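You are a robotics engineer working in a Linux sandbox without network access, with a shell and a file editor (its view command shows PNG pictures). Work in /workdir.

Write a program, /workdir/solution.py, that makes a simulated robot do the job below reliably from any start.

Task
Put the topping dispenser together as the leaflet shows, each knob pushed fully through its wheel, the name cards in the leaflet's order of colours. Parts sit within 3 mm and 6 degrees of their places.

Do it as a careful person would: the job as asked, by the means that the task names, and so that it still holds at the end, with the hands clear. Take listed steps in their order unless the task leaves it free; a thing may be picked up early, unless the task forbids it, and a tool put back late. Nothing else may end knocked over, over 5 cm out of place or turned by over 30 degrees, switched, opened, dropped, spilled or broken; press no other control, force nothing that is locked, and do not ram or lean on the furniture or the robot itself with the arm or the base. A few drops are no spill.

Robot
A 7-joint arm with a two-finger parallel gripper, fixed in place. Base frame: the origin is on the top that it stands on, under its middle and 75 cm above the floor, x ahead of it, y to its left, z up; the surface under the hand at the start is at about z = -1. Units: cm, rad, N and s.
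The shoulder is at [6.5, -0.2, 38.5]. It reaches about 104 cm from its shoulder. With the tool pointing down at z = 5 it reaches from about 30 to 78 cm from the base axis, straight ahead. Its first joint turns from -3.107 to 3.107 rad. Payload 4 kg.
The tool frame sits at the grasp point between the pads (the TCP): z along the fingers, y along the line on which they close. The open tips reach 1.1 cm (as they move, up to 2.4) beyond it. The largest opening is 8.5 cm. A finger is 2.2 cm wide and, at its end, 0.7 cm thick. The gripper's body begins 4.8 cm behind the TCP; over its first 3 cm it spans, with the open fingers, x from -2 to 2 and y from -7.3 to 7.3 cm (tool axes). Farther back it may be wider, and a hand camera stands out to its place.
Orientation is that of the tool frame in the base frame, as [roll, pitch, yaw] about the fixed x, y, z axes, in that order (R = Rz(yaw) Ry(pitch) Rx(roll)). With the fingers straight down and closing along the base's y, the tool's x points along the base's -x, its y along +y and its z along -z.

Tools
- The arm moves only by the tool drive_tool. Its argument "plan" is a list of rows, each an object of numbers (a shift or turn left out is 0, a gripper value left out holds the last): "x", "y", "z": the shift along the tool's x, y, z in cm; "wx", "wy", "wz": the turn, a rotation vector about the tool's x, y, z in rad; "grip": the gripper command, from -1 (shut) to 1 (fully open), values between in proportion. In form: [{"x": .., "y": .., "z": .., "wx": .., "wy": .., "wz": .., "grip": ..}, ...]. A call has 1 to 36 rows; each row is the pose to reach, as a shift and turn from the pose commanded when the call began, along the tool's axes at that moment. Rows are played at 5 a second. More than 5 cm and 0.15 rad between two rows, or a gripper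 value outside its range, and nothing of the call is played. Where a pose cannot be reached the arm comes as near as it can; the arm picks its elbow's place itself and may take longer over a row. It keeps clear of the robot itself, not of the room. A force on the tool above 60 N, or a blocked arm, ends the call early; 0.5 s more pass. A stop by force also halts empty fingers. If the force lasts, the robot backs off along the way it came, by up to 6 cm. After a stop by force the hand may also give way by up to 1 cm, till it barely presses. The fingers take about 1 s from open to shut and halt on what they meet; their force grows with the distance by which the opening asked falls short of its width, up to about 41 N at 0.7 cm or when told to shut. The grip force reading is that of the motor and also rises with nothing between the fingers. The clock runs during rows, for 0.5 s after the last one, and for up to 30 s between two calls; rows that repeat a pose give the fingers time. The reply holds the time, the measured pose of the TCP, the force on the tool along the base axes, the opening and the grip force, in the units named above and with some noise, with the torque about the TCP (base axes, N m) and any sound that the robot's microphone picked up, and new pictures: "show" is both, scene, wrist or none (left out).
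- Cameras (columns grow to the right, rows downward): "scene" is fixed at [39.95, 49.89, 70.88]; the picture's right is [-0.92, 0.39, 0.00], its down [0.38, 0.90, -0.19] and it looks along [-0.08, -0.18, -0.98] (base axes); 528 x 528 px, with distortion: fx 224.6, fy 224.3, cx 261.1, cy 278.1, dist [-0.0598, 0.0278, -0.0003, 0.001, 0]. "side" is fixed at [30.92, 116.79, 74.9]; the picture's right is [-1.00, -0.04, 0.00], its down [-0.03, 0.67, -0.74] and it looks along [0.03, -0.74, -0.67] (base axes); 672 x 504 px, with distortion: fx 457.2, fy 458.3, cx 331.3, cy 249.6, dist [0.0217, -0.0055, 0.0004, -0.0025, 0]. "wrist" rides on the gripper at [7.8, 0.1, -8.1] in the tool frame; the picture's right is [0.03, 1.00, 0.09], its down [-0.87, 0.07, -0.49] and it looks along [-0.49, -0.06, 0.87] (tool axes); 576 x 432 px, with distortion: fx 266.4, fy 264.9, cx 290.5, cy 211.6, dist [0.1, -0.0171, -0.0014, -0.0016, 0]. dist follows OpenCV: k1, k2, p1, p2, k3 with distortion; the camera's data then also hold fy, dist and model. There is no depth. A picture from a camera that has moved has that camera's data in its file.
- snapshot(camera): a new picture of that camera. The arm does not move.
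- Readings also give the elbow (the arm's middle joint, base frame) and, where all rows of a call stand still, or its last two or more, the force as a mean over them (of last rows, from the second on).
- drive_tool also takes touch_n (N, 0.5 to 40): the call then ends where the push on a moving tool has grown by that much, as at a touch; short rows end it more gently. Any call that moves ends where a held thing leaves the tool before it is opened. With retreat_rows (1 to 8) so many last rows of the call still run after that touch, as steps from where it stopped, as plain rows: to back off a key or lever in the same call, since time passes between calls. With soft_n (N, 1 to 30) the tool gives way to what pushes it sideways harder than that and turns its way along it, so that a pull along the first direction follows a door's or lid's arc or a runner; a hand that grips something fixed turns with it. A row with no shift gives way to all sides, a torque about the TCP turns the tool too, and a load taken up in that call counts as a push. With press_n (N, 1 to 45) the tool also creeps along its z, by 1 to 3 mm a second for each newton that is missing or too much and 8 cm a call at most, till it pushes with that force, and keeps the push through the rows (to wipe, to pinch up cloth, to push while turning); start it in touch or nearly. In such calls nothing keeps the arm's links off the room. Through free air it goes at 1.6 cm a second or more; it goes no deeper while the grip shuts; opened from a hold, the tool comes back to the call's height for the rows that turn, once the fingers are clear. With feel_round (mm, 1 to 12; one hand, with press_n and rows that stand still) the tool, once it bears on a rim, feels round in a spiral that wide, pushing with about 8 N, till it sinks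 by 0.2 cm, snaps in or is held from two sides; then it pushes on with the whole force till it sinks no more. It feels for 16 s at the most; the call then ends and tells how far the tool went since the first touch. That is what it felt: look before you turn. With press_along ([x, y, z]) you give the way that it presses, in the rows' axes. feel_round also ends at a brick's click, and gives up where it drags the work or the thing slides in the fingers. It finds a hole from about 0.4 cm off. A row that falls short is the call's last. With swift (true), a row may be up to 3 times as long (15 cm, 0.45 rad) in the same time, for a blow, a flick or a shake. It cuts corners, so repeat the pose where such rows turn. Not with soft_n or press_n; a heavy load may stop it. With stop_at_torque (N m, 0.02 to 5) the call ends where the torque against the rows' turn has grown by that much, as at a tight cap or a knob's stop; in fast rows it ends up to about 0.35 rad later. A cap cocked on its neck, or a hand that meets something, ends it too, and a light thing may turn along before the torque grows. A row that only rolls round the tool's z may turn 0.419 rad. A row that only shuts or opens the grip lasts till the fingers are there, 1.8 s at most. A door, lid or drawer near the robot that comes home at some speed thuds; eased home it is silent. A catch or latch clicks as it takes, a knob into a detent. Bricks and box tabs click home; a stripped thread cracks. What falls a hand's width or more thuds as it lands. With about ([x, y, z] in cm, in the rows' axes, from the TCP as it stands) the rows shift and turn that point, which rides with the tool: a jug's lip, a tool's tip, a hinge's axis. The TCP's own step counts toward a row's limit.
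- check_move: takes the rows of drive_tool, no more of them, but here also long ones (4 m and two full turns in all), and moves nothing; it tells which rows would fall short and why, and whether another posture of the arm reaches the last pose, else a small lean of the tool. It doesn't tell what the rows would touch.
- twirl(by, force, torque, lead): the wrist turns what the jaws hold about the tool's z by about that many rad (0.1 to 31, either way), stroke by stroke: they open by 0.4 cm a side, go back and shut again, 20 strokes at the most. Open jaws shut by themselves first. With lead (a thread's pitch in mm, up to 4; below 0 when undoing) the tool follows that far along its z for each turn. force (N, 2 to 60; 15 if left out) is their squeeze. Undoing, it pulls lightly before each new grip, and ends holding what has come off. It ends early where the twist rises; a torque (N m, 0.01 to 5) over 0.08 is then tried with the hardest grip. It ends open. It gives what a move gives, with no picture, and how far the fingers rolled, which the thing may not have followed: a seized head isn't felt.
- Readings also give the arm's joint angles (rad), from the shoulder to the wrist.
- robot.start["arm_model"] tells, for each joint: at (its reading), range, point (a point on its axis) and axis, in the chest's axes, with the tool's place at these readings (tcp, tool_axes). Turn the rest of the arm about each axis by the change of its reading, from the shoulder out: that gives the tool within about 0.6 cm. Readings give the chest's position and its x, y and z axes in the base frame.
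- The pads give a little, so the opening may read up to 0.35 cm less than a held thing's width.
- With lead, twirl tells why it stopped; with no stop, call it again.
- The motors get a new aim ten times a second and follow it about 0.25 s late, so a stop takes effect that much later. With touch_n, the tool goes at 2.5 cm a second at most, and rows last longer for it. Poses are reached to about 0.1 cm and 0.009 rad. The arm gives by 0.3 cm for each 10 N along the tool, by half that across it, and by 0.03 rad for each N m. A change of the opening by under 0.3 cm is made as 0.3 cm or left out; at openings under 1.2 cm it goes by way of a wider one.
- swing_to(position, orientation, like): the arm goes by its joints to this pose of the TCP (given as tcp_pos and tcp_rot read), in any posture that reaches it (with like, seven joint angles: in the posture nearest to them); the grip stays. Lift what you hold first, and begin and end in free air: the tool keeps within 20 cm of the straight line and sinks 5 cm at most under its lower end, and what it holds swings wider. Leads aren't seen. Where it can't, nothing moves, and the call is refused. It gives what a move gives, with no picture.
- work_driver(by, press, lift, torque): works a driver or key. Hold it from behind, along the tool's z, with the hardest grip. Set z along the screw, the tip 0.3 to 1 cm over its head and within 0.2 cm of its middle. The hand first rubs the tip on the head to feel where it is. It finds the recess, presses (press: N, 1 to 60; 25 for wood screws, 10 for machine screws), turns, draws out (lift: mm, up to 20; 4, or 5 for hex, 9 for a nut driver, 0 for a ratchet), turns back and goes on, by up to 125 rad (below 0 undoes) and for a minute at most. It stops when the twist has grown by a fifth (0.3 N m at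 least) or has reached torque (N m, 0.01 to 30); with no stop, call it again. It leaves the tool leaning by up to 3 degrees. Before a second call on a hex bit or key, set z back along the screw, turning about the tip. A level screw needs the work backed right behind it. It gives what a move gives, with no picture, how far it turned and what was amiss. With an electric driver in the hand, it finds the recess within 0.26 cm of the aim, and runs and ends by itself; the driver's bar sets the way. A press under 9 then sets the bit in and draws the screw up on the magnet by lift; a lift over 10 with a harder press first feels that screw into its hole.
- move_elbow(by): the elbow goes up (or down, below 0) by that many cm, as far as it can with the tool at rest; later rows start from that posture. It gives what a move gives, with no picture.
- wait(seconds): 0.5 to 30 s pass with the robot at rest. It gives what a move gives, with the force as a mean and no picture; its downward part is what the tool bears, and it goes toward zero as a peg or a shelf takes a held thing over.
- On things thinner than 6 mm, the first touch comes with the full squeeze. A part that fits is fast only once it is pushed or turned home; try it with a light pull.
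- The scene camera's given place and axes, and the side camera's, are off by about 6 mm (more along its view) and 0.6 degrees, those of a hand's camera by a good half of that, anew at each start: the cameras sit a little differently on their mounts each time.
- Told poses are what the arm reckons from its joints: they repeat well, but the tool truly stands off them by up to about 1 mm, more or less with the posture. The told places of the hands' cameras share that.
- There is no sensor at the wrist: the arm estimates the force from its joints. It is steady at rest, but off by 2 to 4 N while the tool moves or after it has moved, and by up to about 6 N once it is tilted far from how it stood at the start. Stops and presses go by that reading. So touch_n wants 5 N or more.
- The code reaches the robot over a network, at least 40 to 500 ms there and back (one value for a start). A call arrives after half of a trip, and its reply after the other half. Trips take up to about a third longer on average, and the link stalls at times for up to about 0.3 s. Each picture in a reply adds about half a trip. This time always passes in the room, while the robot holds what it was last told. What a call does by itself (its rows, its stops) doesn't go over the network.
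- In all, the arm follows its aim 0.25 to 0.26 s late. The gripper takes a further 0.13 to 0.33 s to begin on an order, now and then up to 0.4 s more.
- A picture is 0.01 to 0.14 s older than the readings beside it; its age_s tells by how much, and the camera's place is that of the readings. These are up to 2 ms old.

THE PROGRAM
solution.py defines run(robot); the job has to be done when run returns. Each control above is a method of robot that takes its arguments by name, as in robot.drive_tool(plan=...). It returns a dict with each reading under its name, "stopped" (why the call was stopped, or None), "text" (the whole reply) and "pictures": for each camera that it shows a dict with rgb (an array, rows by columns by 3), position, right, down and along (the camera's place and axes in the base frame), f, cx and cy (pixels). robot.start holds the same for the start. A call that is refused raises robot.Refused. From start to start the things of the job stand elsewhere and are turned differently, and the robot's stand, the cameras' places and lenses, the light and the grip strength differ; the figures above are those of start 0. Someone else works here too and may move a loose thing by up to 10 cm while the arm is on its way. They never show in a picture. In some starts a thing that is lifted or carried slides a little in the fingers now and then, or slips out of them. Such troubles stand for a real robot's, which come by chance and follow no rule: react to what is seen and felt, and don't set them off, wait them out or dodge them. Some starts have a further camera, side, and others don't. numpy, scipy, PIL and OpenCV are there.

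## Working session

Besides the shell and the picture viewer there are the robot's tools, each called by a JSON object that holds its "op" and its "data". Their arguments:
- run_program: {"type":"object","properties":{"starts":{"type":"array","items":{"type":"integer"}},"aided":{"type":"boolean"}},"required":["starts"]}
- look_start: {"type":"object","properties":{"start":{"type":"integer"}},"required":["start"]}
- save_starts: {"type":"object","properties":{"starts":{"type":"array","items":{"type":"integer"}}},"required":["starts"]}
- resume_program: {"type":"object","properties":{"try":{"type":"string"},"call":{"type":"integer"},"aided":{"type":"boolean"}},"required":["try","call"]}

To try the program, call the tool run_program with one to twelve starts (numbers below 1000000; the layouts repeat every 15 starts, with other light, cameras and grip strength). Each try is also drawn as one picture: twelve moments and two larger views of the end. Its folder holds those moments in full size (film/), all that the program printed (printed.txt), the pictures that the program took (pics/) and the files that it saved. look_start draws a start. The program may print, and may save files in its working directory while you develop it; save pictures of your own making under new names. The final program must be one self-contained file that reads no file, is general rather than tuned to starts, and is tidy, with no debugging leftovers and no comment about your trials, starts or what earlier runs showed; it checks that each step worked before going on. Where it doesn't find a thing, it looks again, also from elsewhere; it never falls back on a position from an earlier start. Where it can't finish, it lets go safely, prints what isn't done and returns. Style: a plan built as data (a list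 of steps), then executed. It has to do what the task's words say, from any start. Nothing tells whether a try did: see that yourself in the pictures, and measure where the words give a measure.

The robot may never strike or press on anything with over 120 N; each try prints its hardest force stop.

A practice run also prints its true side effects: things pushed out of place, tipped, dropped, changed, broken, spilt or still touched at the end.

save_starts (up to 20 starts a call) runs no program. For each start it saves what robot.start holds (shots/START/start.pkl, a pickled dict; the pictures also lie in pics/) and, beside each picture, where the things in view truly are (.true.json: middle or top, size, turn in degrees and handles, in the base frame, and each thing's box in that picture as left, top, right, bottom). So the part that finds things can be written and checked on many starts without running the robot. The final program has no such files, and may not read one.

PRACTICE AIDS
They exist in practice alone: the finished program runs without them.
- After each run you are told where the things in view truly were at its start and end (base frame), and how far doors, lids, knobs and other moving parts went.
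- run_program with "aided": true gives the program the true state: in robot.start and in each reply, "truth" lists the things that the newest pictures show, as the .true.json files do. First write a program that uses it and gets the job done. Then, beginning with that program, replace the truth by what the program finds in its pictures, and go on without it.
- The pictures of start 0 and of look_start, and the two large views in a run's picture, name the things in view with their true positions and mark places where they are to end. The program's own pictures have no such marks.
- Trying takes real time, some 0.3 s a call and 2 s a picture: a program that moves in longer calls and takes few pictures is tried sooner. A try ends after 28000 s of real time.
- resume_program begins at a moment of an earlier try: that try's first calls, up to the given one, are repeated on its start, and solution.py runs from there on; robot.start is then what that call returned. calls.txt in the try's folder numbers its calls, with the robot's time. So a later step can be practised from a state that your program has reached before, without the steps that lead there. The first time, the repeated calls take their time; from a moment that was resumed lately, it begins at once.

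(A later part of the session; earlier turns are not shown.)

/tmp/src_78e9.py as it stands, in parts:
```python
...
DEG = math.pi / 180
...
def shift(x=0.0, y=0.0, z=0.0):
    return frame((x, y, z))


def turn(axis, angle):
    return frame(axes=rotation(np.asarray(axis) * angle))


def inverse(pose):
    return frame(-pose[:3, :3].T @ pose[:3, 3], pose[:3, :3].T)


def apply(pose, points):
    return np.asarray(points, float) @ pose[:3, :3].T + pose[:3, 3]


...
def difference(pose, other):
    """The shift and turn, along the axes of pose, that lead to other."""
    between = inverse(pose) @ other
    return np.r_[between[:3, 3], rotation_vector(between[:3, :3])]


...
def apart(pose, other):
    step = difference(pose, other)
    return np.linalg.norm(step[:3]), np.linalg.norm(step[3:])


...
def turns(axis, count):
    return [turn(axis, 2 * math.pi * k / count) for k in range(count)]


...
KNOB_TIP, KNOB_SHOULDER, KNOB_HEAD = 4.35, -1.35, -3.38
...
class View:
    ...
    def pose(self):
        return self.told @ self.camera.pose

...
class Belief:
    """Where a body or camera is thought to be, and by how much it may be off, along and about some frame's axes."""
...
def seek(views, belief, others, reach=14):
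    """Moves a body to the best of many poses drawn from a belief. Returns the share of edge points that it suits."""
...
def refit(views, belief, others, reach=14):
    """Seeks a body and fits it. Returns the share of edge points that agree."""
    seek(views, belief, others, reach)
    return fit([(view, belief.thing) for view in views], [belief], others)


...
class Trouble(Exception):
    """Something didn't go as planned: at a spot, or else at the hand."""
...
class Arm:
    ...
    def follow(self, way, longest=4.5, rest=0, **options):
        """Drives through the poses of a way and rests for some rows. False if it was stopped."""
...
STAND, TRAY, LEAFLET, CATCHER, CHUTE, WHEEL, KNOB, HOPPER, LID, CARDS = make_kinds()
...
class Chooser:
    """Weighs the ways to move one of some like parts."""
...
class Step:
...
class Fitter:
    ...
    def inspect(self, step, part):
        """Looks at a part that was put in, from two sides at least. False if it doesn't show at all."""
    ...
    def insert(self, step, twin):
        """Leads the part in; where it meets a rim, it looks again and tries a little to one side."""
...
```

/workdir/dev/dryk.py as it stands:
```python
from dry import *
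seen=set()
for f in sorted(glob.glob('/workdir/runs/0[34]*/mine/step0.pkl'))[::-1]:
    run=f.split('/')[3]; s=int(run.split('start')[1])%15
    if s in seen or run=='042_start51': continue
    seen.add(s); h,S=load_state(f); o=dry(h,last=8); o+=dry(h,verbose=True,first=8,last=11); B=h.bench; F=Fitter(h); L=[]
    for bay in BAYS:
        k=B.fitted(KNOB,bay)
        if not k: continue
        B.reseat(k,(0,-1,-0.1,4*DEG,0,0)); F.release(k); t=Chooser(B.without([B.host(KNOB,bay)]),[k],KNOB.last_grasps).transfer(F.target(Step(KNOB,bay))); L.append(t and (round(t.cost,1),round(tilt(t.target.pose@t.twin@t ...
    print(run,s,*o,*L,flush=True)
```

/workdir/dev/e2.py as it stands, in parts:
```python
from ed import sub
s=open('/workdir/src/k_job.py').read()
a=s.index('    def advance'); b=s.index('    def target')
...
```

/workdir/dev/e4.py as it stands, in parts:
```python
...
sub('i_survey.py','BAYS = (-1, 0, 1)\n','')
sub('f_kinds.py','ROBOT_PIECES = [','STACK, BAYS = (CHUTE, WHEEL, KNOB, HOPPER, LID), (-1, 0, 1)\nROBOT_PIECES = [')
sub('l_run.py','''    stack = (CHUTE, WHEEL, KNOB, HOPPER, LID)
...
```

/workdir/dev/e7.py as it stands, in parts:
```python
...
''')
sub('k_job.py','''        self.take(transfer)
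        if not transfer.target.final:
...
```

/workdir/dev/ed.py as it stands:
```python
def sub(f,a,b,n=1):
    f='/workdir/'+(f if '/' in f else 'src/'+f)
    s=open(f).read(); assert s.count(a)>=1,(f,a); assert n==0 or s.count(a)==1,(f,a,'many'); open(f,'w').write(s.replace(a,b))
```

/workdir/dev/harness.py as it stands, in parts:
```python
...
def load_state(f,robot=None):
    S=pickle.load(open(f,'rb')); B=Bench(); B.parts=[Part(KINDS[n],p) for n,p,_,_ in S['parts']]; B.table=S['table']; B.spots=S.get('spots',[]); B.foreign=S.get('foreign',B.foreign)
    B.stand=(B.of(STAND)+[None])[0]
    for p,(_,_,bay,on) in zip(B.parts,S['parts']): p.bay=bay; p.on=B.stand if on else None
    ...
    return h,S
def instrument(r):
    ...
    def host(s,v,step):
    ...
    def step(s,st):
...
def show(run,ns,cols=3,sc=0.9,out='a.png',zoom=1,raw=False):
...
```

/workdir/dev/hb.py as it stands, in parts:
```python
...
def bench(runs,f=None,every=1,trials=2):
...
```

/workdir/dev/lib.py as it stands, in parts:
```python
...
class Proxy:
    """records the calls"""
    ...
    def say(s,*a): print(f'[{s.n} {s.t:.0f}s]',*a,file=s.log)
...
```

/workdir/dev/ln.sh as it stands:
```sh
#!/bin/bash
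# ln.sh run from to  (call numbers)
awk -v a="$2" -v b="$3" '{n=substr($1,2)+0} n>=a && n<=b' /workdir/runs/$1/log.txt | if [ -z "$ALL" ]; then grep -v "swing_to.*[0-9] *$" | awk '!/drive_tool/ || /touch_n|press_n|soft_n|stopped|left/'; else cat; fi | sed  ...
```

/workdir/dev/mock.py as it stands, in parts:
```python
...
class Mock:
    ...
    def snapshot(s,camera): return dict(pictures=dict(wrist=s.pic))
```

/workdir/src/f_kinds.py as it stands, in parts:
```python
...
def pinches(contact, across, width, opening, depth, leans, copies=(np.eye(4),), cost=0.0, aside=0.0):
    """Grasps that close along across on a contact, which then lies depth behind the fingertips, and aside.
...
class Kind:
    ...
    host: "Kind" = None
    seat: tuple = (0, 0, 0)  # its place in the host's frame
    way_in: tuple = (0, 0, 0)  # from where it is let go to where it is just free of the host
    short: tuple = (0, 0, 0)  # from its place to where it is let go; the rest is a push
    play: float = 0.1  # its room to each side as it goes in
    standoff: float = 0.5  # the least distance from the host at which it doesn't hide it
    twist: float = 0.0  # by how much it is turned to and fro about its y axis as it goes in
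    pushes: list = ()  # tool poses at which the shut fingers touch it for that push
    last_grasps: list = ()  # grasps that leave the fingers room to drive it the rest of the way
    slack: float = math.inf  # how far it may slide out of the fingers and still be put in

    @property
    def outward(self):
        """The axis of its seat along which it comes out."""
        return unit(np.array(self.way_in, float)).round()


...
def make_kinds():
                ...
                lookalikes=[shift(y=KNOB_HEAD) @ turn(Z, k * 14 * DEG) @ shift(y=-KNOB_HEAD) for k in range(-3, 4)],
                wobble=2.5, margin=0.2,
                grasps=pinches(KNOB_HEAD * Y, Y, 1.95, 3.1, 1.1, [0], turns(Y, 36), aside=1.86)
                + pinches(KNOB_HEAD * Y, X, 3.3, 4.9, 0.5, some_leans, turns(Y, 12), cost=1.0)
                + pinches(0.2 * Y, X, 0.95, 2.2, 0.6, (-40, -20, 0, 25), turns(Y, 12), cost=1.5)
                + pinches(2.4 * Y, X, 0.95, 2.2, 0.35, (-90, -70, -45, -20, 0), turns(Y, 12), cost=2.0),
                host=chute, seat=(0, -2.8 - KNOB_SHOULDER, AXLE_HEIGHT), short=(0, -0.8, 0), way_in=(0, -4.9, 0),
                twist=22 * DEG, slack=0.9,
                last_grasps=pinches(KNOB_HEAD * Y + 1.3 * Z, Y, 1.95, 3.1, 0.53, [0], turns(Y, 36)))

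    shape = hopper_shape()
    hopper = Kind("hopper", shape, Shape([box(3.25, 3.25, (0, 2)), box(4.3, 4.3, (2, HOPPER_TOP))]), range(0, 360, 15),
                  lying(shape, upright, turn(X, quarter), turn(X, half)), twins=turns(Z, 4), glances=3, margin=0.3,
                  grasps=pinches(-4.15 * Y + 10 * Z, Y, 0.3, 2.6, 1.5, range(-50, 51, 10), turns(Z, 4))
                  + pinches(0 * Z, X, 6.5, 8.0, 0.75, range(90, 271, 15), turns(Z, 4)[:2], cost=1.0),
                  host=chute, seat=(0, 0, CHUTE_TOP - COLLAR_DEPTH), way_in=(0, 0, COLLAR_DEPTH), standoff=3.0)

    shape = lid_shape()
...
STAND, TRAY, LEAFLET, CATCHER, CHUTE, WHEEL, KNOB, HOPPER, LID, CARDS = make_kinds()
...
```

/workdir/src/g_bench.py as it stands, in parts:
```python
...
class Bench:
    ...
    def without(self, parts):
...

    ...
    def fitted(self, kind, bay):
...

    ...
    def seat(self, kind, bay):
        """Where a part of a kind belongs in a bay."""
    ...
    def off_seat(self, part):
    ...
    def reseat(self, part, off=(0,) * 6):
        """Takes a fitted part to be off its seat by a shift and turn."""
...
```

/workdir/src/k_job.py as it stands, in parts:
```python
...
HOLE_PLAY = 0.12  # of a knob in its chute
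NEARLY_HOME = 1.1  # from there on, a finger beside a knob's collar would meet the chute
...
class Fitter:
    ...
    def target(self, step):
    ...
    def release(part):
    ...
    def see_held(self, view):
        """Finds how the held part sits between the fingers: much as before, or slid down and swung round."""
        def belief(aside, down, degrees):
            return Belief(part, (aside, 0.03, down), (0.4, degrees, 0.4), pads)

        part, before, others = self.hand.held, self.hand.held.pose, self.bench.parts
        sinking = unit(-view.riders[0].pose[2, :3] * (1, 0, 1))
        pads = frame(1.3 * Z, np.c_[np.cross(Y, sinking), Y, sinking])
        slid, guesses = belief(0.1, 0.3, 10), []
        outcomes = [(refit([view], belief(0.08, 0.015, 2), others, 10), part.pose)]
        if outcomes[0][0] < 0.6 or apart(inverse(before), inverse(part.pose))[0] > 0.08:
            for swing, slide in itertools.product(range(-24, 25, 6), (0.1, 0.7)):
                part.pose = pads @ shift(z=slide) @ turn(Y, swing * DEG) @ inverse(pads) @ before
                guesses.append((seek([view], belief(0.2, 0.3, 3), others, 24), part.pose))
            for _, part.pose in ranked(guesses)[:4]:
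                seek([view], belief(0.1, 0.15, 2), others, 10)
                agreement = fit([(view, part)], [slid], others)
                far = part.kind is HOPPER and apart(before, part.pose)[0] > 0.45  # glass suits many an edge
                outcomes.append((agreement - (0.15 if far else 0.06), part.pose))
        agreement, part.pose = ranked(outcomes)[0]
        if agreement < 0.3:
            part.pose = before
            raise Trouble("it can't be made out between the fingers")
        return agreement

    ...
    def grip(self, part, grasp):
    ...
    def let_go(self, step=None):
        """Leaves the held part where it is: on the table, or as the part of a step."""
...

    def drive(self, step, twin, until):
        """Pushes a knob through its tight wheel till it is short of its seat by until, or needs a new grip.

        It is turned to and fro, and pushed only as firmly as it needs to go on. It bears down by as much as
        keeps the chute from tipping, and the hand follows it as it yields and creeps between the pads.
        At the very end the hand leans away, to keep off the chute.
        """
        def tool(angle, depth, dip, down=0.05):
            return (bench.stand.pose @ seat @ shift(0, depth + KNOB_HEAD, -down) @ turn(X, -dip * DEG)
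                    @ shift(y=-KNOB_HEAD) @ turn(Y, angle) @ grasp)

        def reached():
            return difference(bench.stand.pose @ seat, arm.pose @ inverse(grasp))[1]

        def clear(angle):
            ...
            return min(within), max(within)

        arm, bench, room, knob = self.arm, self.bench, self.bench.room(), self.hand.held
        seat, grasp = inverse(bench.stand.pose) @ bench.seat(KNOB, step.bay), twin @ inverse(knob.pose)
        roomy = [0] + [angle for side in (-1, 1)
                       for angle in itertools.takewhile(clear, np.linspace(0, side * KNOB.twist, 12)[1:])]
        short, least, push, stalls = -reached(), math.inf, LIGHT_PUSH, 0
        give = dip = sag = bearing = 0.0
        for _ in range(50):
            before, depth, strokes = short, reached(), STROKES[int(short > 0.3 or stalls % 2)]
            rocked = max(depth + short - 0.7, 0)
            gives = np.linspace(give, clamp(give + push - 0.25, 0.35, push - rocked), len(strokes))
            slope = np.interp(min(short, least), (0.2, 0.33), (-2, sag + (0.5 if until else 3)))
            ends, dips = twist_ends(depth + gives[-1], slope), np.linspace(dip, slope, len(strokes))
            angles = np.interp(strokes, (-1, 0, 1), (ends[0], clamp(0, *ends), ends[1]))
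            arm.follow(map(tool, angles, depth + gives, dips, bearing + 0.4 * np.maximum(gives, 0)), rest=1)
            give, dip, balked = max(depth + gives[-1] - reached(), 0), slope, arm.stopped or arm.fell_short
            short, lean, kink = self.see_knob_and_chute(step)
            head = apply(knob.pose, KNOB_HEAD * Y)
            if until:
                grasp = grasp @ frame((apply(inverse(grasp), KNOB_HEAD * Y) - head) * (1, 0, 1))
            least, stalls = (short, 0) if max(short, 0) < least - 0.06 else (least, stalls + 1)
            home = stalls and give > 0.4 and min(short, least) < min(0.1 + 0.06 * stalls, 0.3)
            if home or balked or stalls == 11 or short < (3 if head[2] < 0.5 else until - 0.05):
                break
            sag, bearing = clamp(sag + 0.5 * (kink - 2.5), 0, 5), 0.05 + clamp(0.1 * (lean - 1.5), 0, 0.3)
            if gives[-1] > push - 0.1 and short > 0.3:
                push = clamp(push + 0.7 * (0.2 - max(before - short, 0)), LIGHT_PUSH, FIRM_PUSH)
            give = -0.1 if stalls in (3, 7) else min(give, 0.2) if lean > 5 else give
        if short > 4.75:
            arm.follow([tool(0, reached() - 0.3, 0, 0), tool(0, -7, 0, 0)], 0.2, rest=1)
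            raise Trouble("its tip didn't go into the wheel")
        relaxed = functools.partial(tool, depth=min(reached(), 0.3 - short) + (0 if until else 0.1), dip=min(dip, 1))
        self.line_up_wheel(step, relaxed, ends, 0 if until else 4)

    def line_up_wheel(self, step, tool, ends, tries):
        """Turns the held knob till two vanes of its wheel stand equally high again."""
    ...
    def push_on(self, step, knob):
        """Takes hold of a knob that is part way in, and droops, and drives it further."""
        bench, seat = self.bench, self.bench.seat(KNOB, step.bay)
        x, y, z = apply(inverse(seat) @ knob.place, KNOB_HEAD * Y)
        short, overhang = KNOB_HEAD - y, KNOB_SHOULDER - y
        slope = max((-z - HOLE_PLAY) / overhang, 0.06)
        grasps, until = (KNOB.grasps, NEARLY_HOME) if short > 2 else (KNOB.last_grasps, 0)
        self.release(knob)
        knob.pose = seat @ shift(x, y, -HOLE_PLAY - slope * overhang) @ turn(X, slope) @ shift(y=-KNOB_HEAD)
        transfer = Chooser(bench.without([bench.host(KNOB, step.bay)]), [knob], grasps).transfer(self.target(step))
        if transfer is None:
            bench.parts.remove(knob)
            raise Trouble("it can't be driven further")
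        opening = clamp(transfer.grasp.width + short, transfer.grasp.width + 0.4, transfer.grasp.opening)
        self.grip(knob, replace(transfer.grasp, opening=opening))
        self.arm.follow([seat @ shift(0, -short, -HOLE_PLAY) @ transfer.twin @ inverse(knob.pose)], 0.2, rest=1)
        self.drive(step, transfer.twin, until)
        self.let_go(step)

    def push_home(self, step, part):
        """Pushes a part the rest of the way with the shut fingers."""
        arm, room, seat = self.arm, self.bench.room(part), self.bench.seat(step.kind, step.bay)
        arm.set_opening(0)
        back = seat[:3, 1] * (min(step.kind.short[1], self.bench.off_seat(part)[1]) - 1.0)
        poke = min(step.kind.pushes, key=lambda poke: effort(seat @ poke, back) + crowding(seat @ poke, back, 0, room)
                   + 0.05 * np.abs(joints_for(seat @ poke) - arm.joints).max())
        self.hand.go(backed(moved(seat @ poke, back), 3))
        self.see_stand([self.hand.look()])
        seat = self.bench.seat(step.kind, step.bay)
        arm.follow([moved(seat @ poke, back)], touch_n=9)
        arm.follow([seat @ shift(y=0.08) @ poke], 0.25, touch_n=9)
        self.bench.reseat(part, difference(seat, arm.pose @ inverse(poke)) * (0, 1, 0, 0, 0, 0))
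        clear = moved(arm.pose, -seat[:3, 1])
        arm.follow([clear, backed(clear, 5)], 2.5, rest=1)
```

```bash
cd /workdir/dev; python - <<'E'
from ed import sub
sub('f_kinds.py','''    last_grasps: list = ()  # grasps that leave the fingers room to drive it the rest of the way
''','''    late_grasps: list = ()  # grasps that leave the fingers room to drive it the rest of the way
    last_grasps: list = ()  # grasps that are clear of the host even when it is home, but hold by friction alone
''')
sub('f_kinds.py','''                last_grasps=pinches(KNOB_HEAD * Y + 1.3 * Z, Y, 1.95, 3.1, 0.53, [0], turns(Y, 36)))
''','''                late_grasps=pinches(KNOB_HEAD * Y + 1.3 * Z, Y, 1.95, 3.1, 0.53, [0], turns(Y, 36)),
                last_grasps=pinches((KNOB_HEAD - 0.3) * Y, X, 3.25, 4.6, 1.0, (0, 15, 30), turns(Y, 36)))
''')
s=open('/workdir/src/k_job.py').read()
a=s.index('        grasps, until = (KNOB.grasps, NEARLY_HOME)'); b=s.index('    def push_home')
s=s[:a]+'''        grasps = KNOB.grasps if short > 2 else KNOB.late_grasps if short > 0.5 else KNOB.last_grasps
        self.release(knob)
        knob.pose = seat @ shift(x, y, -HOLE_PLAY - slope * overhang) @ turn(X, slope) @ shift(y=-KNOB_HEAD)
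        transfer = Chooser(bench.without([bench.host(KNOB, step.bay)]), [knob], grasps).transfer(self.target(step))
        if transfer is None:
            bench.parts.remove(knob)
            raise Trouble("it can't be driven further")
        grasp, last = transfer.grasp, grasps is KNOB.last_grasps
        self.grip(knob, grasp if last else replace(grasp, opening=min(grasp.width + short, grasp.opening)))
        self.arm.follow([seat @ shift(0, -short, -HOLE_PLAY) @ transfer.twin @ inverse(knob.pose)], 0.2, rest=1)
        short = self.drive(step, transfer.twin, NEARLY_HOME if short > 2 else 0, 5 if last else 50)
        self.let_go(step)
        if not last and 0.12 < short < 0.4:
            bench.reseat(knob, bench.off_seat(knob) * (0, 0, 0, 0, 1, 0) - short * np.eye(6)[1])
            self.push_on(step, knob)

'''+s[b:]
open('/workdir/src/k_job.py','w').write(s)
sub('k_job.py','''    def drive(self, step, twin, until):
        """Pushes a knob through its tight wheel till it is short of its seat by until, or needs a new grip.
''','''    def drive(self, step, twin, until, most_pushes=50):
        """Pushes a knob through its tight wheel till it is short of its seat by until, or needs a new grip.
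''')
sub('k_job.py','''        At the very end the hand leans away, to keep off the chute.
''','''        At the very end the hand leans away, to keep off the chute. Returns how far it is still short.
''')
sub('k_job.py','for _ in range(50):','for _ in range(most_pushes):')
sub('k_job.py','''        self.line_up_wheel(step, relaxed, ends, 0 if until else 4)
''','''        self.line_up_wheel(step, relaxed, ends, 0 if until else 4)
        return short
''')
E
python - <<'E'
from harness import *
for l in (0,15): print(pinches((KNOB_HEAD - 0.3) * Y, X, 3.25, 4.6, 1.0, [l])[0].pose[:3,2])
E
grep "STEP.*knob" ../runs/050_start54/log.txt; cat exp50.py | head -30
```

```text
[ 0.  0. -1.]
[ 0.     0.259 -0.966]
[230 573s] STEP 8 knob (left) 06:47:42
[342 880s] STEP 9 knob (middle) 06:56:17
[451 1190s] STEP 10 knob (right) 07:06:55
import sys
sys.path.insert(0,'/workdir/dev')
from harness import *
def setup(robot):
    r=Proxy(robot,296); h,S=load_state('/workdir/runs/046_start50/mine/296.pkl',r); r.hand=h; r.colours=None
    F=Fitter(h); B=h.bench; arm=h.arm; knob=h.held; step=Step(KNOB,-1)
    seat=B.seat(KNOB,-1); twin=nearest_twin(KNOB,arm.pose@knob.pose,seat); grasp=twin@inverse(knob.pose)
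    def tool(depth,angle=0,x=0,z=0): return seat@shift(x,depth,z)@turn(Y,angle*DEG)@grasp
    def report(tag):
        o=r.snapshot(camera='wrist'); T=o.get('truth',[]); T=T['things'] if isinstance(T,dict) and 'things' in T else T
        s=F.see_knob_and_chute(step); v=h.look(); w=F.see_wheel([v],B.fitted(WHEEL,-1))
        near=[(t['name'][-6:],apply(inverse(seat),t['centre']).round(2).tolist()) for t in T if math.dist(t['centre'],seat[:3,3])<7 and t['name'][-4:] in('knob','heel','hute')]
        print(r.n,tag,'arm',difference(seat,arm.pose@inverse(grasp))[:3].round(2),'F',(np.array(arm.reply['force'])@seat[:3,:3]).round(0),np.round(s,2),'wheel',round(w[0],2),round(w[1]/DEG),near)
    return arm,tool,report
```

```bash
cd /workdir; cat > solution.py <<'E'
import sys
sys.path.insert(0,'/workdir/dev')
from harness import *
def run(robot):
    r=Proxy(robot,342); h,S=load_state('/workdir/runs/050_start54/mine/step9.pkl',r); r.hand=h; instrument(r); r.colours=S['colours']
    F=Fitter(h); B=h.bench; step=Step(KNOB,-1); seat=B.seat(KNOB,-1)
    def report():
        o=r.snapshot(camera='wrist'); T=o.get('truth',[]); T=T['things'] if isinstance(T,dict) and 'things' in T else T
        print(r.n,[(t['name'][-6:],apply(inverse(seat),t['centre']).round(2).tolist()) for t in T if math.dist(t['centre'],seat[:3,3])<7 and t['name'][-4:] in('knob','heel','hute')])
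    try:
        report(); knob=B.fitted(KNOB,-1); F.push_on(step,knob); F.inspect(step,knob); report()
    except Exception as e:
        r.say(traceback.format_exc()); print(repr(e))
E
```

```text
(no output)
```

{"op": "resume_program", "data": {"try": "050_start54", "call": 342, "aided": true}}

```text
start 54: the program ran to its end; ended at 941 s after 25 calls; force stops 0; side effects: none; picture: runs/051_start54/film.png
truly, at the start (base frame, cm): topping dispenser stand middle [24.9, 18.4, 3.8], turned 79.0 degrees; crumb catcher middle [45.4, 23.7, 0.3], turned 95.0 degrees; granola name card middle [22.5, 61.5, 1.6], turned 113.0 degrees; wheel chute middle [46.1, 43.3, 2.8], turned 97.0 degrees; portion wheel middle [20.1, 45.9, 1.5], turned 107.0 degrees; dispenser knob middle [34.2, 48.8, 1.7], turned 80.0 degrees; topping hopper middle [56.3, -14.8, 5.2], turned 97.0 degrees; hopper lid middle [51.3, 3.0, 1.1], turned 101.0 degrees; raisins name card middle [25.5, 54.5, 1.6], turned -66.0 degrees; wheel chute middle [9.9, 43.5, 2.8], turned 119.0 degrees; portion wheel middle [43.0, 55.3, 1.5], turned 85.0 degrees; dispenser knob middle [32.3, 57.0, 1.7], turned 111.0 degrees; topping hopper middle [42.1, -18.6, 5.2], turned 85.0 degrees; hopper lid middle [39.6, -0.5, 1.1], turned 121.0 degrees; almonds name card middle [28.5, 47.5, 1.6], turned 113.0 degrees; wheel chute middle [44.2, 64.3, 2.8], turned 68.0 degrees
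truly, at the end (base frame, cm): topping dispenser stand middle [24.8, 18.4, 3.8], turned 79.0 degrees; crumb catcher middle [26.0, 18.3, 0.9], turned 79.0 degrees; granola name card middle [22.5, 61.5, 1.6], turned 113.0 degrees; wheel chute middle [23.6, 18.7, 9.8], turned 79.0 degrees; portion wheel middle [25.6, 29.0, 11.6], turned 79.0 degrees; dispenser knob middle [23.0, 8.1, 11.6], turned 81.0 degrees; topping hopper middle [56.3, -14.8, 5.2], turned 97.0 degrees; hopper lid middle [51.3, 3.0, 1.1], turned 101.0 degrees; raisins name card middle [25.5, 54.5, 1.6], turned -66.0 degrees; wheel chute middle [21.5, 8.4, 9.8], turned 79.0 degrees; portion wheel middle [23.7, 18.6, 11.5], turned 79.0 degrees; dispenser knob middle [32.3, 57.0, 1.7], turned 111.0 degrees; topping hopper middle [42.1, -18.6, 5.2], turned 85.0 degrees; hopper lid middle [29.4, -20.1, 1.1], turned 79.0 degrees; almonds name card middle [28.5, 47.5, 1.6], turned 113.0 degrees; wheel chute middle [25.6, 28.9, 9.8], turned 79.0 degrees
343 [('r knob', [0.05, -0.22, 0.02]), (' chute', [0.04, 1.41, -1.77])]
367 [('r knob', [0.11, -0.0, 0.02]), (' chute', [0.11, 1.53, -1.77])]
```

```bash
cd /workdir; W=150 dev/ln.sh 051_start54 342 370 | grep -v stand
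```

```text
[343 take knob [23.2 7.9 11.5] tilt 27 w 3.25
[346 settle knob 0.61 -0.29 0.33 -0.01 / 0.2 0.6 4.8
[347 3 t9 [26.97 7.64 12.46] F [-0.6, 0.3, 0.6] w 4.61 0 
[349 drive tilt 25
[351 push arm 0.22 short -0.14 lean 0.8 kink 2.5 dip -2.0 F -0 give 0.05 Fz -0 w 3.38 head [-0.35 1.4 ]
[353 host 0.29 0 0 -0.03 / 0.6 -0.2 0.0
[353 wheel 0.56 -13
[355 host 0.4 0 0 0 / 0 0 -0.0
[355 wheel 0.48 -4
[357 host 0.22 0 0 0 / 0 0 0.0
[357 wheel 0.47 0
[358 driven -0.14/1/3
[364 host 0.89 0.09 0.09 0 / 0 0 0.8
[364 measure knob (left) 0.61 -0.08 -0.08 0.18 / 6.4 12.1 1.5
[366 host 0.91 0 0 0 / 0 0 0.1
[366 measure knob (left) 0.66 -0.05 -0.09 0.03 / 2.9 12.0 0.4
```

```bash
cd /workdir/dev; python - <<'E'
from harness import *
show('051_start54',[346,351],cols=2,sc=1.2,zoom=2)
E
```

```text
(no output)
```

View /workdir/v/a.png

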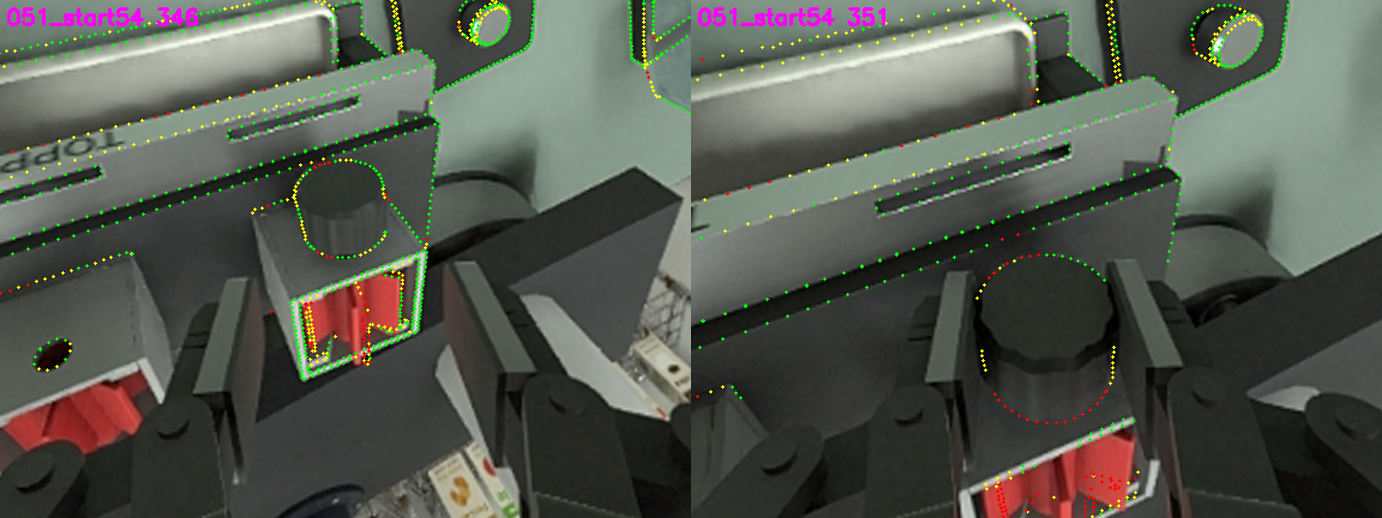

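```bash
cd /workdir/dev; python - <<'E'
from ed import sub
sub('k_job.py','''            home = stalls and give > 0.4 and min(short, least) < min(0.1 + 0.06 * stalls, 0.3)
            if home or balked or stalls == 11 or short < (3 if head[2] < 0.5 else until - 0.05):
''','''            home = stalls and give > 0.4 and min(short, least) < min(0.08 + 0.09 * stalls, 0.42)
            if home or balked or stalls == 11 or until and short < (3 if head[2] < 0.5 else until - 0.05):
''')
sub('k_job.py','if gives[-1] > push - 0.1 and short > 0.3:','if gives[-1] > push - 0.1 and short > 0.35:')
sub('k_job.py','''        return short

''','''        return min(short, least)

''')
sub('k_job.py','if not last and 0.12 < short < 0.4:','if not last and 0.14 < short < 0.45:')
E
sed -i 's/KNOB.last_grasps/KNOB.late_grasps/' dryk.py
cd ..; W=130 dev/ln.sh 050_start64 545 600 | grep -v "  stand" | head -40;  W=130 dev/ln.sh 050_start64 712 745 | grep -v "  stand"; cd dev; python - <<'E'
from harness import *
show('050_start64',[426,429,658,670],cols=2,sc=1.2,zoom=2)
E
```

```text
[546 held 0.76 0.01 0.01 0 / -0.1 0 0.0
[550 stand 0.86 0.02 -0.03 0 / 0 0 0.1
[552 2 t15 [29.09 33.92 27.11] F [0.4, 0.9, -0.5] w 0.29 23.6 
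[553 held 0.71 0 0 0 / 0 -0.1 -0.1
[553 stand 0.81 -0.03 -0.03 0 / 0 0 0.1
[553 host 0.78 0 0 0 / 0 0 0.0
[553 insert tilt 0 [29.1 33.92 23.41]
[555 6 t8 [29.13 33.89 23.48] F [1.1, -1.2, 1.8] w 0.29 23.3 
[555 inserted hopper (right) probes 1 [-0.03 -0.03 0.07]
[560 stand 0.88 0.03 0.04 0 / 0 0 -0.1
[560 host 0.71 -0.06 0.03 0 / 0 0 -0.2
[560 measure hopper (right) 0.7 -0.01 -0.06 0.05 / 0.1 0 0.3
[560 STEP 14 hopper (middle) 07:16:06
[560 take hopper [ 38. -16.6 -0.4] tilt 0 w 0.3
[563 settle hopper 0.75 -0.04 -0.01 0 / -0.1 0 -0.1
[564 3 t9 [ 42.06 -17.4 10.51] F [0.8, 1.5, 0.3] w 2.59 0 
[567 held 0.82 0 0.03 -0.01 / 0.1 0.1 0.0
[568 5 [ 39.91 -12.73 26.34] F [0.6, 0.6, -0.7] w 0 22.8 stopped in row 4: the held thing left the tool; the commanded pose is now
[568 TROUBLE in go it slipped out of the fingers
[569 look_again [ 39.9 -12.7 26.3]
[578 settle lid 0.82 -0.03 -0.06 0.01 / 0.1 -0.2 -0.2
[578 settle lid 0.83 -0.04 -0.01 0 / 0.1 -0.1 0.1
[578 settle lid 0.87 -0.02 -0.03 -0.02 / -0.1 0 0.0
[578 leads hopper 4 [(0.92, [49.6, -19.3, 3.9]), (0.86, [49.6, -19.3, 3.9]), (0.07, [51.2, -24.0, 5.4])] cpu 162
[578 accept hopper [ 49.6 -19.3 3.9] up [0. 1. 0.]
[578 STEP 15 chute (middle) 07:16:45
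[581 stand 0.78 0.01 0.01 0 / 0 0.0 -0.1
[581 measure chute (middle) 0.86 -0.04 0.07 0.02 / 0 0 -0.1
[581 take hopper [ 18.5 -14.3 -0.4] tilt 20 w 0.3
[584 settle hopper 0.77 -0.03 -0.02 0 / 0 0.0 -0.2
[585 3 t9 [ 17.16 -18.3 10.41] F [-0.2, 0.0, -0.4] w 2.59 0.1 
[588 held 0.75 0.03 0.01 -0.01 / -0.2 0.1 -0.0
[592 stand 0.81 0.01 0.01 0 / 0 0.0 -0.0
[594 2 t15 [24.89 19.23 26.97] F [0.2, 0.4, -1.8] w 0.29 22.9 
[595 held 0.79 0.01 0 -0.01 / 0 0 -0.0
[595 stand 0.85 0.02 -0.03 0 / 0 0 0.0
[595 host 0.77 -0.06 0 0 / 0 0 0.0
[595 insert tilt 20 [24.87 19.22 23.3 ]
[597 6 t8 [24.86 19.19 23.36] F [-0.3, 0.7, 0.3] w 0.29 23.7 
[597 inserted hopper (middle) probes 1 [-0.03 0.01 0.06]
[712 2 t15 [13.69 34.24 21.44] F [3.8, 1.5, 1.8] w 3.04 0 
[717 2 t15 [36.56 28.22 20.78] F [0.5, -0.6, -0.7] w 3.04 0.1 
[722 2 t15 [26.07 46.53 20.82] F [1.3, 2.3, -0.8] w 3.04 0.1 
[728 2 t15 [13.57 34.19 21.46] F [2.4, 1.4, 1.3] w 3.04 0.1 
[729 settle orange card 0.68 -0.12 -0.01 0 / 0 0 -0.6
[729 settle teal card 0.92 0 -0.02 0 / -0.1 0.1 -0.1
[729 settle stand 0.83 -0.06 -0.03 0 / 0.2 0 0.1
[729 STEP 18 hopper (right) 07:21:07
[734 2 t15 [33.43 35.67 28.51] F [0.3, -0.7, -2.6] w 3.04 0 
[735 stand 0.89 0.01 -0.02 0 / -0.2 0 0.1
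[735 host 0.72 0.01 -0.01 0 / 0 0 -0.6
[735 measure hopper (right) 0.78 0.01 -0.01 0.08 / 0.3 -0.2 -1.1
[735 take lid [49.8 15.9 -0.4] tilt 0 w 2.4
[738 settle lid 0.87 0.06 -0.28 0 / 0 -0.2 -5.2
[739 3 t9 [50.12 15.97 3.78] F [0.3, 0.8, 1.3] w 4.45 0.1 
[742 held 0.72 0.03 0.02 0.01 / 0 0.2 -0.0
```

View /workdir/v/a.png

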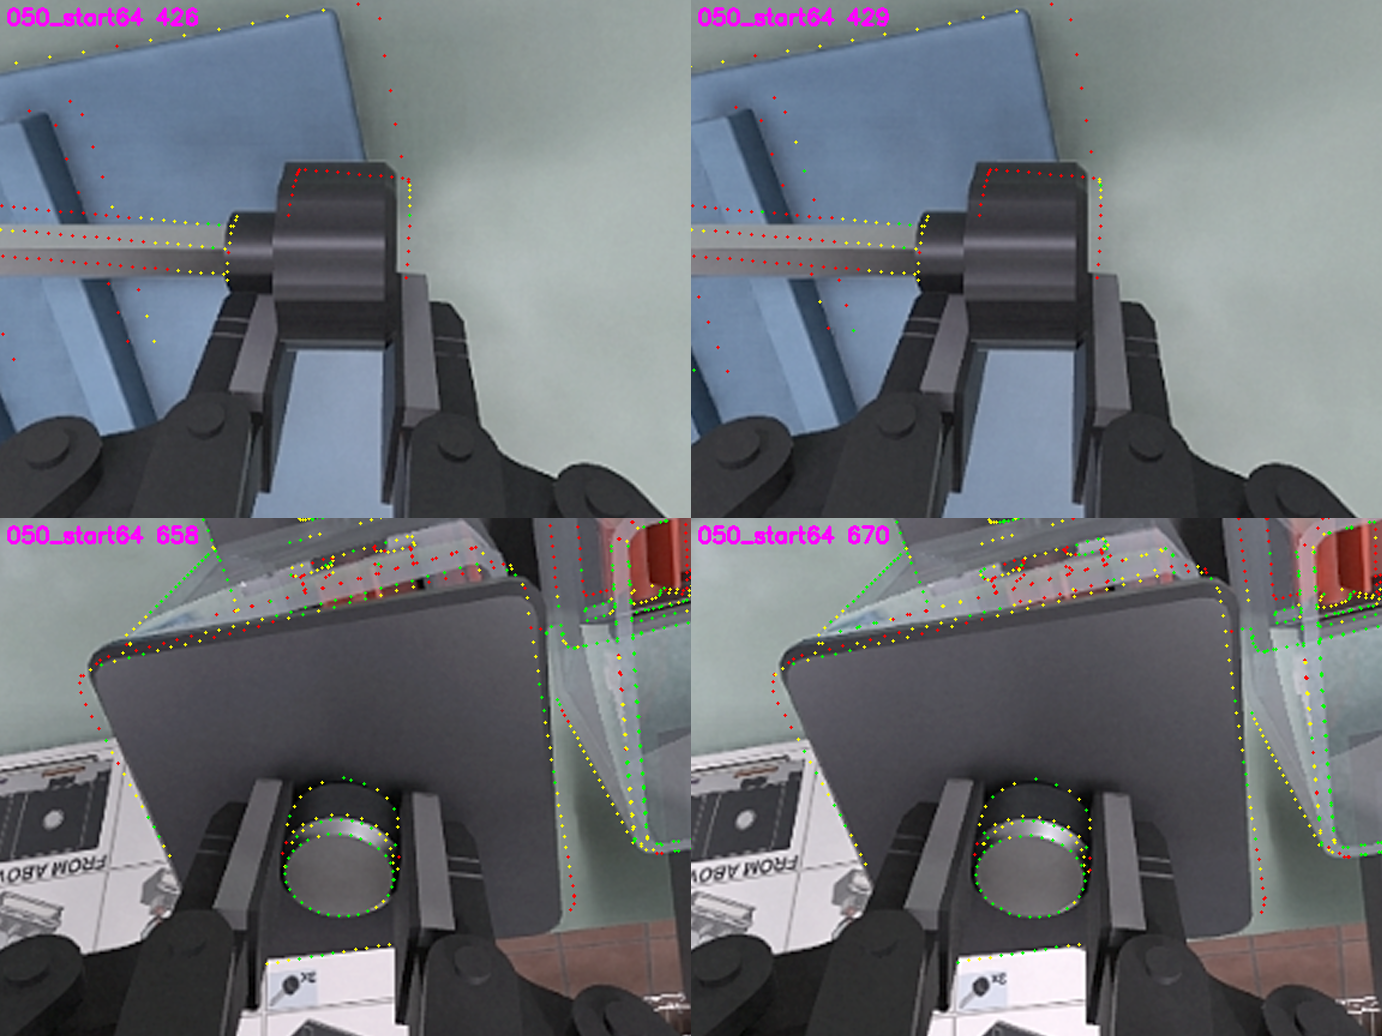

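```bash
cd /workdir; W=130 dev/ln.sh 050_start64 644 652; grep "TOUCH\|changed by as much" runs/050_start64/log.txt | awk '{n=substr($1,2)+0} n>=658 && n<=698' | sed 's/stopped in.*//; s/ [0-9]*s\]//; s/drive_tool.*}//; s/  */ /g' ; W=130 dev/ln.sh 050_start64 743 756
```

```text
[645 stand 0.85 0.02 -0.04 0 / 0 0 -0.1
[645 host 0.54 0.01 0.07 0 / 0 0 0.5
[645 measure hopper (left) 0.8 -0.01 -0.01 0.07 / 0 -0.1 -0.3
[645 STEP 17 lid (right) 07:18:39
[645 take lid [50.5 -7.3 -0.5] tilt 0 w 2.4
[648 settle lid 0.84 0 -0.03 0 / 0 0.1 -0.1
[649 3 t9 [50.57 -7.23 3.73] F [0.6, 1.1, 1.3] w 4.39 0 
[652 held 0.68 0.03 0.02 0 / 0 0.1 -0.2
[660 [25.05 33.96 28.1 ] F [1.6, -0.3, 1.7] w 2.36 23.4 
[664 [25.05 33.97 28.04] F [1.6, 1.5, 0.5] w 2.36 24.4 
[668 [25.18 33.91 28.09] F [0.2, 0.4, 0.9] w 2.36 23.9 
[672 [25.25 33.89 28.09] F [0.8, 0.3, 1.2] w 2.36 23.7 
[676 [24.95 33.73 28.1 ] F [0.7, 0.3, 0.3] w 2.36 23.8 
[680 [25.13 34. 28.14] F [0.8, 0.7, 1.3] w 2.36 23.9 
[684 [24.95 33.86 28.11] F [1.3, 0.5, 0.3] w 2.36 24.0 
[688 [25.11 33.79 28.15] F [0.7, 0.7, 0.5] w 2.36 23.9 
[692 [25.25 34.03 28.12] F [2.0, 0.8, 1.0] w 2.36 23.6 
[696 [25.41 33.86 28.09] F [1.9, 0.4, 1.1] w 2.36 22.7 
[746 held 0.76 0 0.01 0.01 / 0.1 0 0.0
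[746 stand 0.87 0.03 0.05 0 / 0 0 -0.0
[746 host 0.55 -0.03 -0.01 -0.05 / 0 0 -0.1
[747 3 t9 [24.94 33.98 28.8 ] F [2.0, 1.1, -0.2] w 2.39 22.9 
[748 held 0.77 0.02 0.01 0 / 0 -0.1 0.1
[748 stand 0.86 0.01 -0.03 0 / 0 0.0 -0.0
[748 host 0.38 0 0 0 / 0 0 0.0
[748 insert tilt 0 [24.94 33.98 27.53]
[750 6 t8 [24.94 33.93 27.53] F [1.0, 2.5, -0.1] w 2.39 22.8 
[750 inserted lid (right) probes 1 [-0.05 -0.01 -0. ]
[755 stand 0.91 0 0 0 / 0 0 -0.0
[755 host 0.81 -0.02 0.02 0 / 0 0 0.1
[755 measure lid (right) 0.81 0.01 0 -0.02 / -0.2 0 -0.0
[755 STEP 19 lid (middle) 07:21:46
[755 take lid [38.6 -4.2 -0.5] tilt 0 w 2.4
```

```bash
cd /workdir/dev; cat hh.py; grep -n "^def seek" -A22 ../src/d_view.py; grep -n "^def refit" -A8 ../src/d_view.py; grep -n "^class Belief" -A14 ../src/d_view.py
```

```text
"""replay of see_held for held hoppers"""
from harness import *
import re
kind=sys.argv[1]
for d in sorted(sum((glob.glob(f'/workdir/runs/{p}*') for p in sys.argv[2:]),[])):
    run=d.split('/')[-1]; D,R=records(run); pose=None; line=[]; cur=None
    for L in open(d+'/log.txt'):
        m=re.match(r'\[(\d+) \d+s\] +(take (\S+)|held (\S+) (.*)|measure (\S+) \S+ (.*))',L)
        if not m: continue
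        n=int(m[1])
        if m[3]:
            if line: print(run,*line); line=[]
            cur=m[3]; pose=None
        elif m[4] and cur==kind and os.path.exists(f'{d}/mine/{n:03d}.pkl'):
            h,S=load_state(f'{d}/mine/{n:03d}.pkl'); p=picture(D,R,n)
            if not h.held: continue
            v=View(p,h.camera,[Body(finger_shape(round(h.arm.opening,1)),told_pose(p)@inverse(h.mount))]); h.held.on=v.riders[0]; v.riders.append(h.held)
            old=h.held.pose
            if pose is None:
                x=np.array([float(t) for t in m[5].replace('/','').split()]); x[3:]*=DEG; pose=inverse(nudged(inverse(old),x)); first=pose
            h.held.pose=pose
            try: a=Fitter(h).see_held(v)
            except Trouble: a=0
            pose=h.held.pose
            c=lambda P:apply(inverse(first)@P,(0,0,0))
            line.append(f'| {n} {float(m[4]):.2f}>{a:.2f} z{c(old)[2]:.2f}>{c(pose)[2]:.2f} d{np.linalg.norm(c(old)-c(pose)):.2f}'.replace('0.','.'))
    if line: print(run,*line)
363:def seek(views, belief, others, reach=14):
364-    """Moves a body to the best of many poses drawn from a belief. Returns the share of edge points that it suits."""
365-    body, rates, merits = belief.thing, [np.zeros((0, 6))], [np.zeros((0, 4 * reach + 1))]
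366-    for outline in (Outline(view, body, others, 300 // len(views)) for view in views):
367-        if len(outline.points):
368-            rates.append(outline.residuals()[1])
369-            merits.append(np.sqrt(np.minimum(outline.profiles(reach)[1] / 12, 1)))
370-    spread, best = np.linalg.inv(belief.root), np.zeros(6)
371-    rates, merits = np.float32(2 * np.vstack(rates) @ spread), np.pad(np.vstack(merits), ((0, 0), (6, 6)))
372-    for scale, count, slack in ((1.0, 1500, 5), (0.3, 500, 3), (0.1, 200, 3)):
373-        table = np.float32(np.max([np.roll(merits, k, 1) * (1 - (k / (slack + 1)) ** 2) for k in range(-slack, slack + 1)], 0))
374-        draws = best + scale * DRAWS[:count]
375-        columns = np.clip(rates @ np.float32(draws.T) + (2 * reach + 6.5), 0, table.shape[1] - 1).astype(np.int32)
376-        shares = np.take_along_axis(table, columns, 1).sum(0) / (len(table) + 10)
377-        best = draws[(shares - 0.004 * (draws ** 2).sum(1)).argmax()]
378-    body.pose = nudged(body.pose, spread @ best)
379-    return shares.max()
380-
381-
382-def fit(sightings, beliefs, others=(), reaches=(3, 2.5, 2)):
383-    """Moves the things of the beliefs till the bodies' edges meet those in the views.
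384-
385-    sightings: pairs of a view and a body. Returns the share of edge points that agree.
418:def refit(views, belief, others, reach=14):
419-    """Seeks a body and fits it. Returns the share of edge points that agree."""
420-    seek(views, belief, others, reach)
421-    return fit([(view, belief.thing) for view in views], [belief], others)
422-
423-
424-def ranked(outcomes):
425-    """Entries that begin with a score, the best first."""
426-    return sorted(outcomes, key=lambda outcome: -outcome[0])
351:class Belief:
352-    """Where a body or camera is thought to be, and by how much it may be off, along and about some frame's axes."""
353-
354-    def __init__(self, thing, cm, degrees, about=None):
355-        self.thing, self.pose = thing, thing.pose
356-        spread = np.r_[np.broadcast_to(cm, 3), np.broadcast_to(degrees, 3) * DEG]
357-        self.root = (np.eye(6) if about is None else adjoint(inverse(about) @ thing.pose)) / spread[:, None]
358-
359-
360-DRAWS = np.vstack([np.zeros(6), np.random.default_rng(0).normal(size=(1500, 6))])
361-
362-
363-def seek(views, belief, others, reach=14):
364-    """Moves a body to the best of many poses drawn from a belief. Returns the share of edge points that it suits."""
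365-    body, rates, merits = belief.thing, [np.zeros((0, 6))], [np.zeros((0, 4 * reach + 1))]
```

```bash
cd /workdir/dev; python - <<'E'
from ed import sub
sub('k_job.py','''        if outcomes[0][0] < 0.6 or apart(inverse(before), inverse(part.pose))[0] > 0.08:
''','''        shifted = apart(inverse(before), inverse(part.pose))[0] > 0.08
        if outcomes[0][0] < 0.72 and part.kind in (LID, KNOB):  # these can roll between the pads
            part.pose = before
            seek([view], Belief(part, 0.08, (1, 2, 4), pads), others, 24)
            outcomes.append((refit([view], Belief(part, 0.08, 1.5, pads), others, 10) - 0.07, part.pose))
        if outcomes[0][0] < 0.6 or shifted:
''')
s=open('hh.py').read()
s=s.replace("z{c(old)[2]:.2f}>{c(pose)[2]:.2f} d{np.linalg.norm(c(old)-c(pose)):.2f}'.replace('0.','.'))","{(difference(inverse(old),inverse(pose))[3:]/DEG).round(1)}'.replace('0.','.')) if apart(old,pose)[1]>1*DEG else 0")
open('hh2.py','w').write(s)
E
python hh2.py lid 049 050; python hh2.py knob 050
```

```text
049_start38 | 612 .55>.61 [-.1 -.  -1.7] | 614 .68>.73 [-.2 -.  -1.1]
049_start38 | 635 .46>.59 [ .3  1.  -3.7] | 637 .49>.71 [ .4  1.  -3.7] | 641 .56>.67 [ .7  .9 -3.4] | 645 .48>.72 [ 1.2 -.4 -3.6]
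049_start61 | 763 .57>.62 [-1.4 -.2  .1] | 767 .58>.66 [-1.3 -.4 -. ]
049_start62 | 626 .71>.73 [ .  -1.2  .1]
049_start63 | 652 .47>.61 [-1.2 -.6 -4.1] | 654 .43>.65 [-1.4  1.  -3.6] | 656 .47>.66 [-1.4  .8 -3.2] | 660 .44>.59 [-1.1  .4 -3.2] | 664 .45>.63 [-.7  3.8 -3.1] | 668 .47>.64 [-.4  1.3 -2.9]
050_start64 | 656 .55>.70 [ .1  .7 -4.9] | 658 .54>.77 [ .1  1.  -4.9] | 662 .50>.77 [ .   1.  -4.8] | 666 .54>.73 [ .1  1.1 -4.6] | 670 .50>.76 [-.1  .8 -4.6] | 674 .48>.76 [-.3  .8 -4.6] | 678 .45>.72 [-.1  .7 -4.8] | 682 .49>.72 [-.1  .8 -4.8] | 686 .46>.71 [-.1  .6 -4.8] | 690 .46>.72 [-.2  .6 -4.7] | 694 .47>.72 [-.3  .3 -4.5] | 698 .47>.73 [-.4  .2 -4.3] | 704 .49>.68 [-.5  .3 -4.1]
050_start66 | 613 .57>.72 [ .4 -2.  -3.4] | 615 .61>.83 [ .2 -1.7 -3. ] | 619 .66>.82 [-.  -2.  -2.8]
050_start66 | 643 .44>.59 [1.8 .9 2.3] | 645 .45>.64 [1.8 .9 1.8]
050_start54 | 350 .51>.67 [ .4  2.  -1.3] | 358 .72>.72 [ .2  1.2 -.7]
050_start67 | 413 .71>.76 [-.6 -.9 -.7]
050_start72 | 270 .60>.61 [-.4  1.5 -1.2] | 277 .77>.76 [-.3  2.1 -.9] | 279 .72>.70 [-.3  1.9 -.8] | 281 .72>.62 [-.3  2.  -.7]
050_start74 | 324 .65>.63 [-.1 -4.2  .1] | 329 .68>.58 [-.1 -2.8  .1] | 331 .63>.59 [-.4 -2.4  .6] | 333 .62>.71 [-.4 -2.3  .6]
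```

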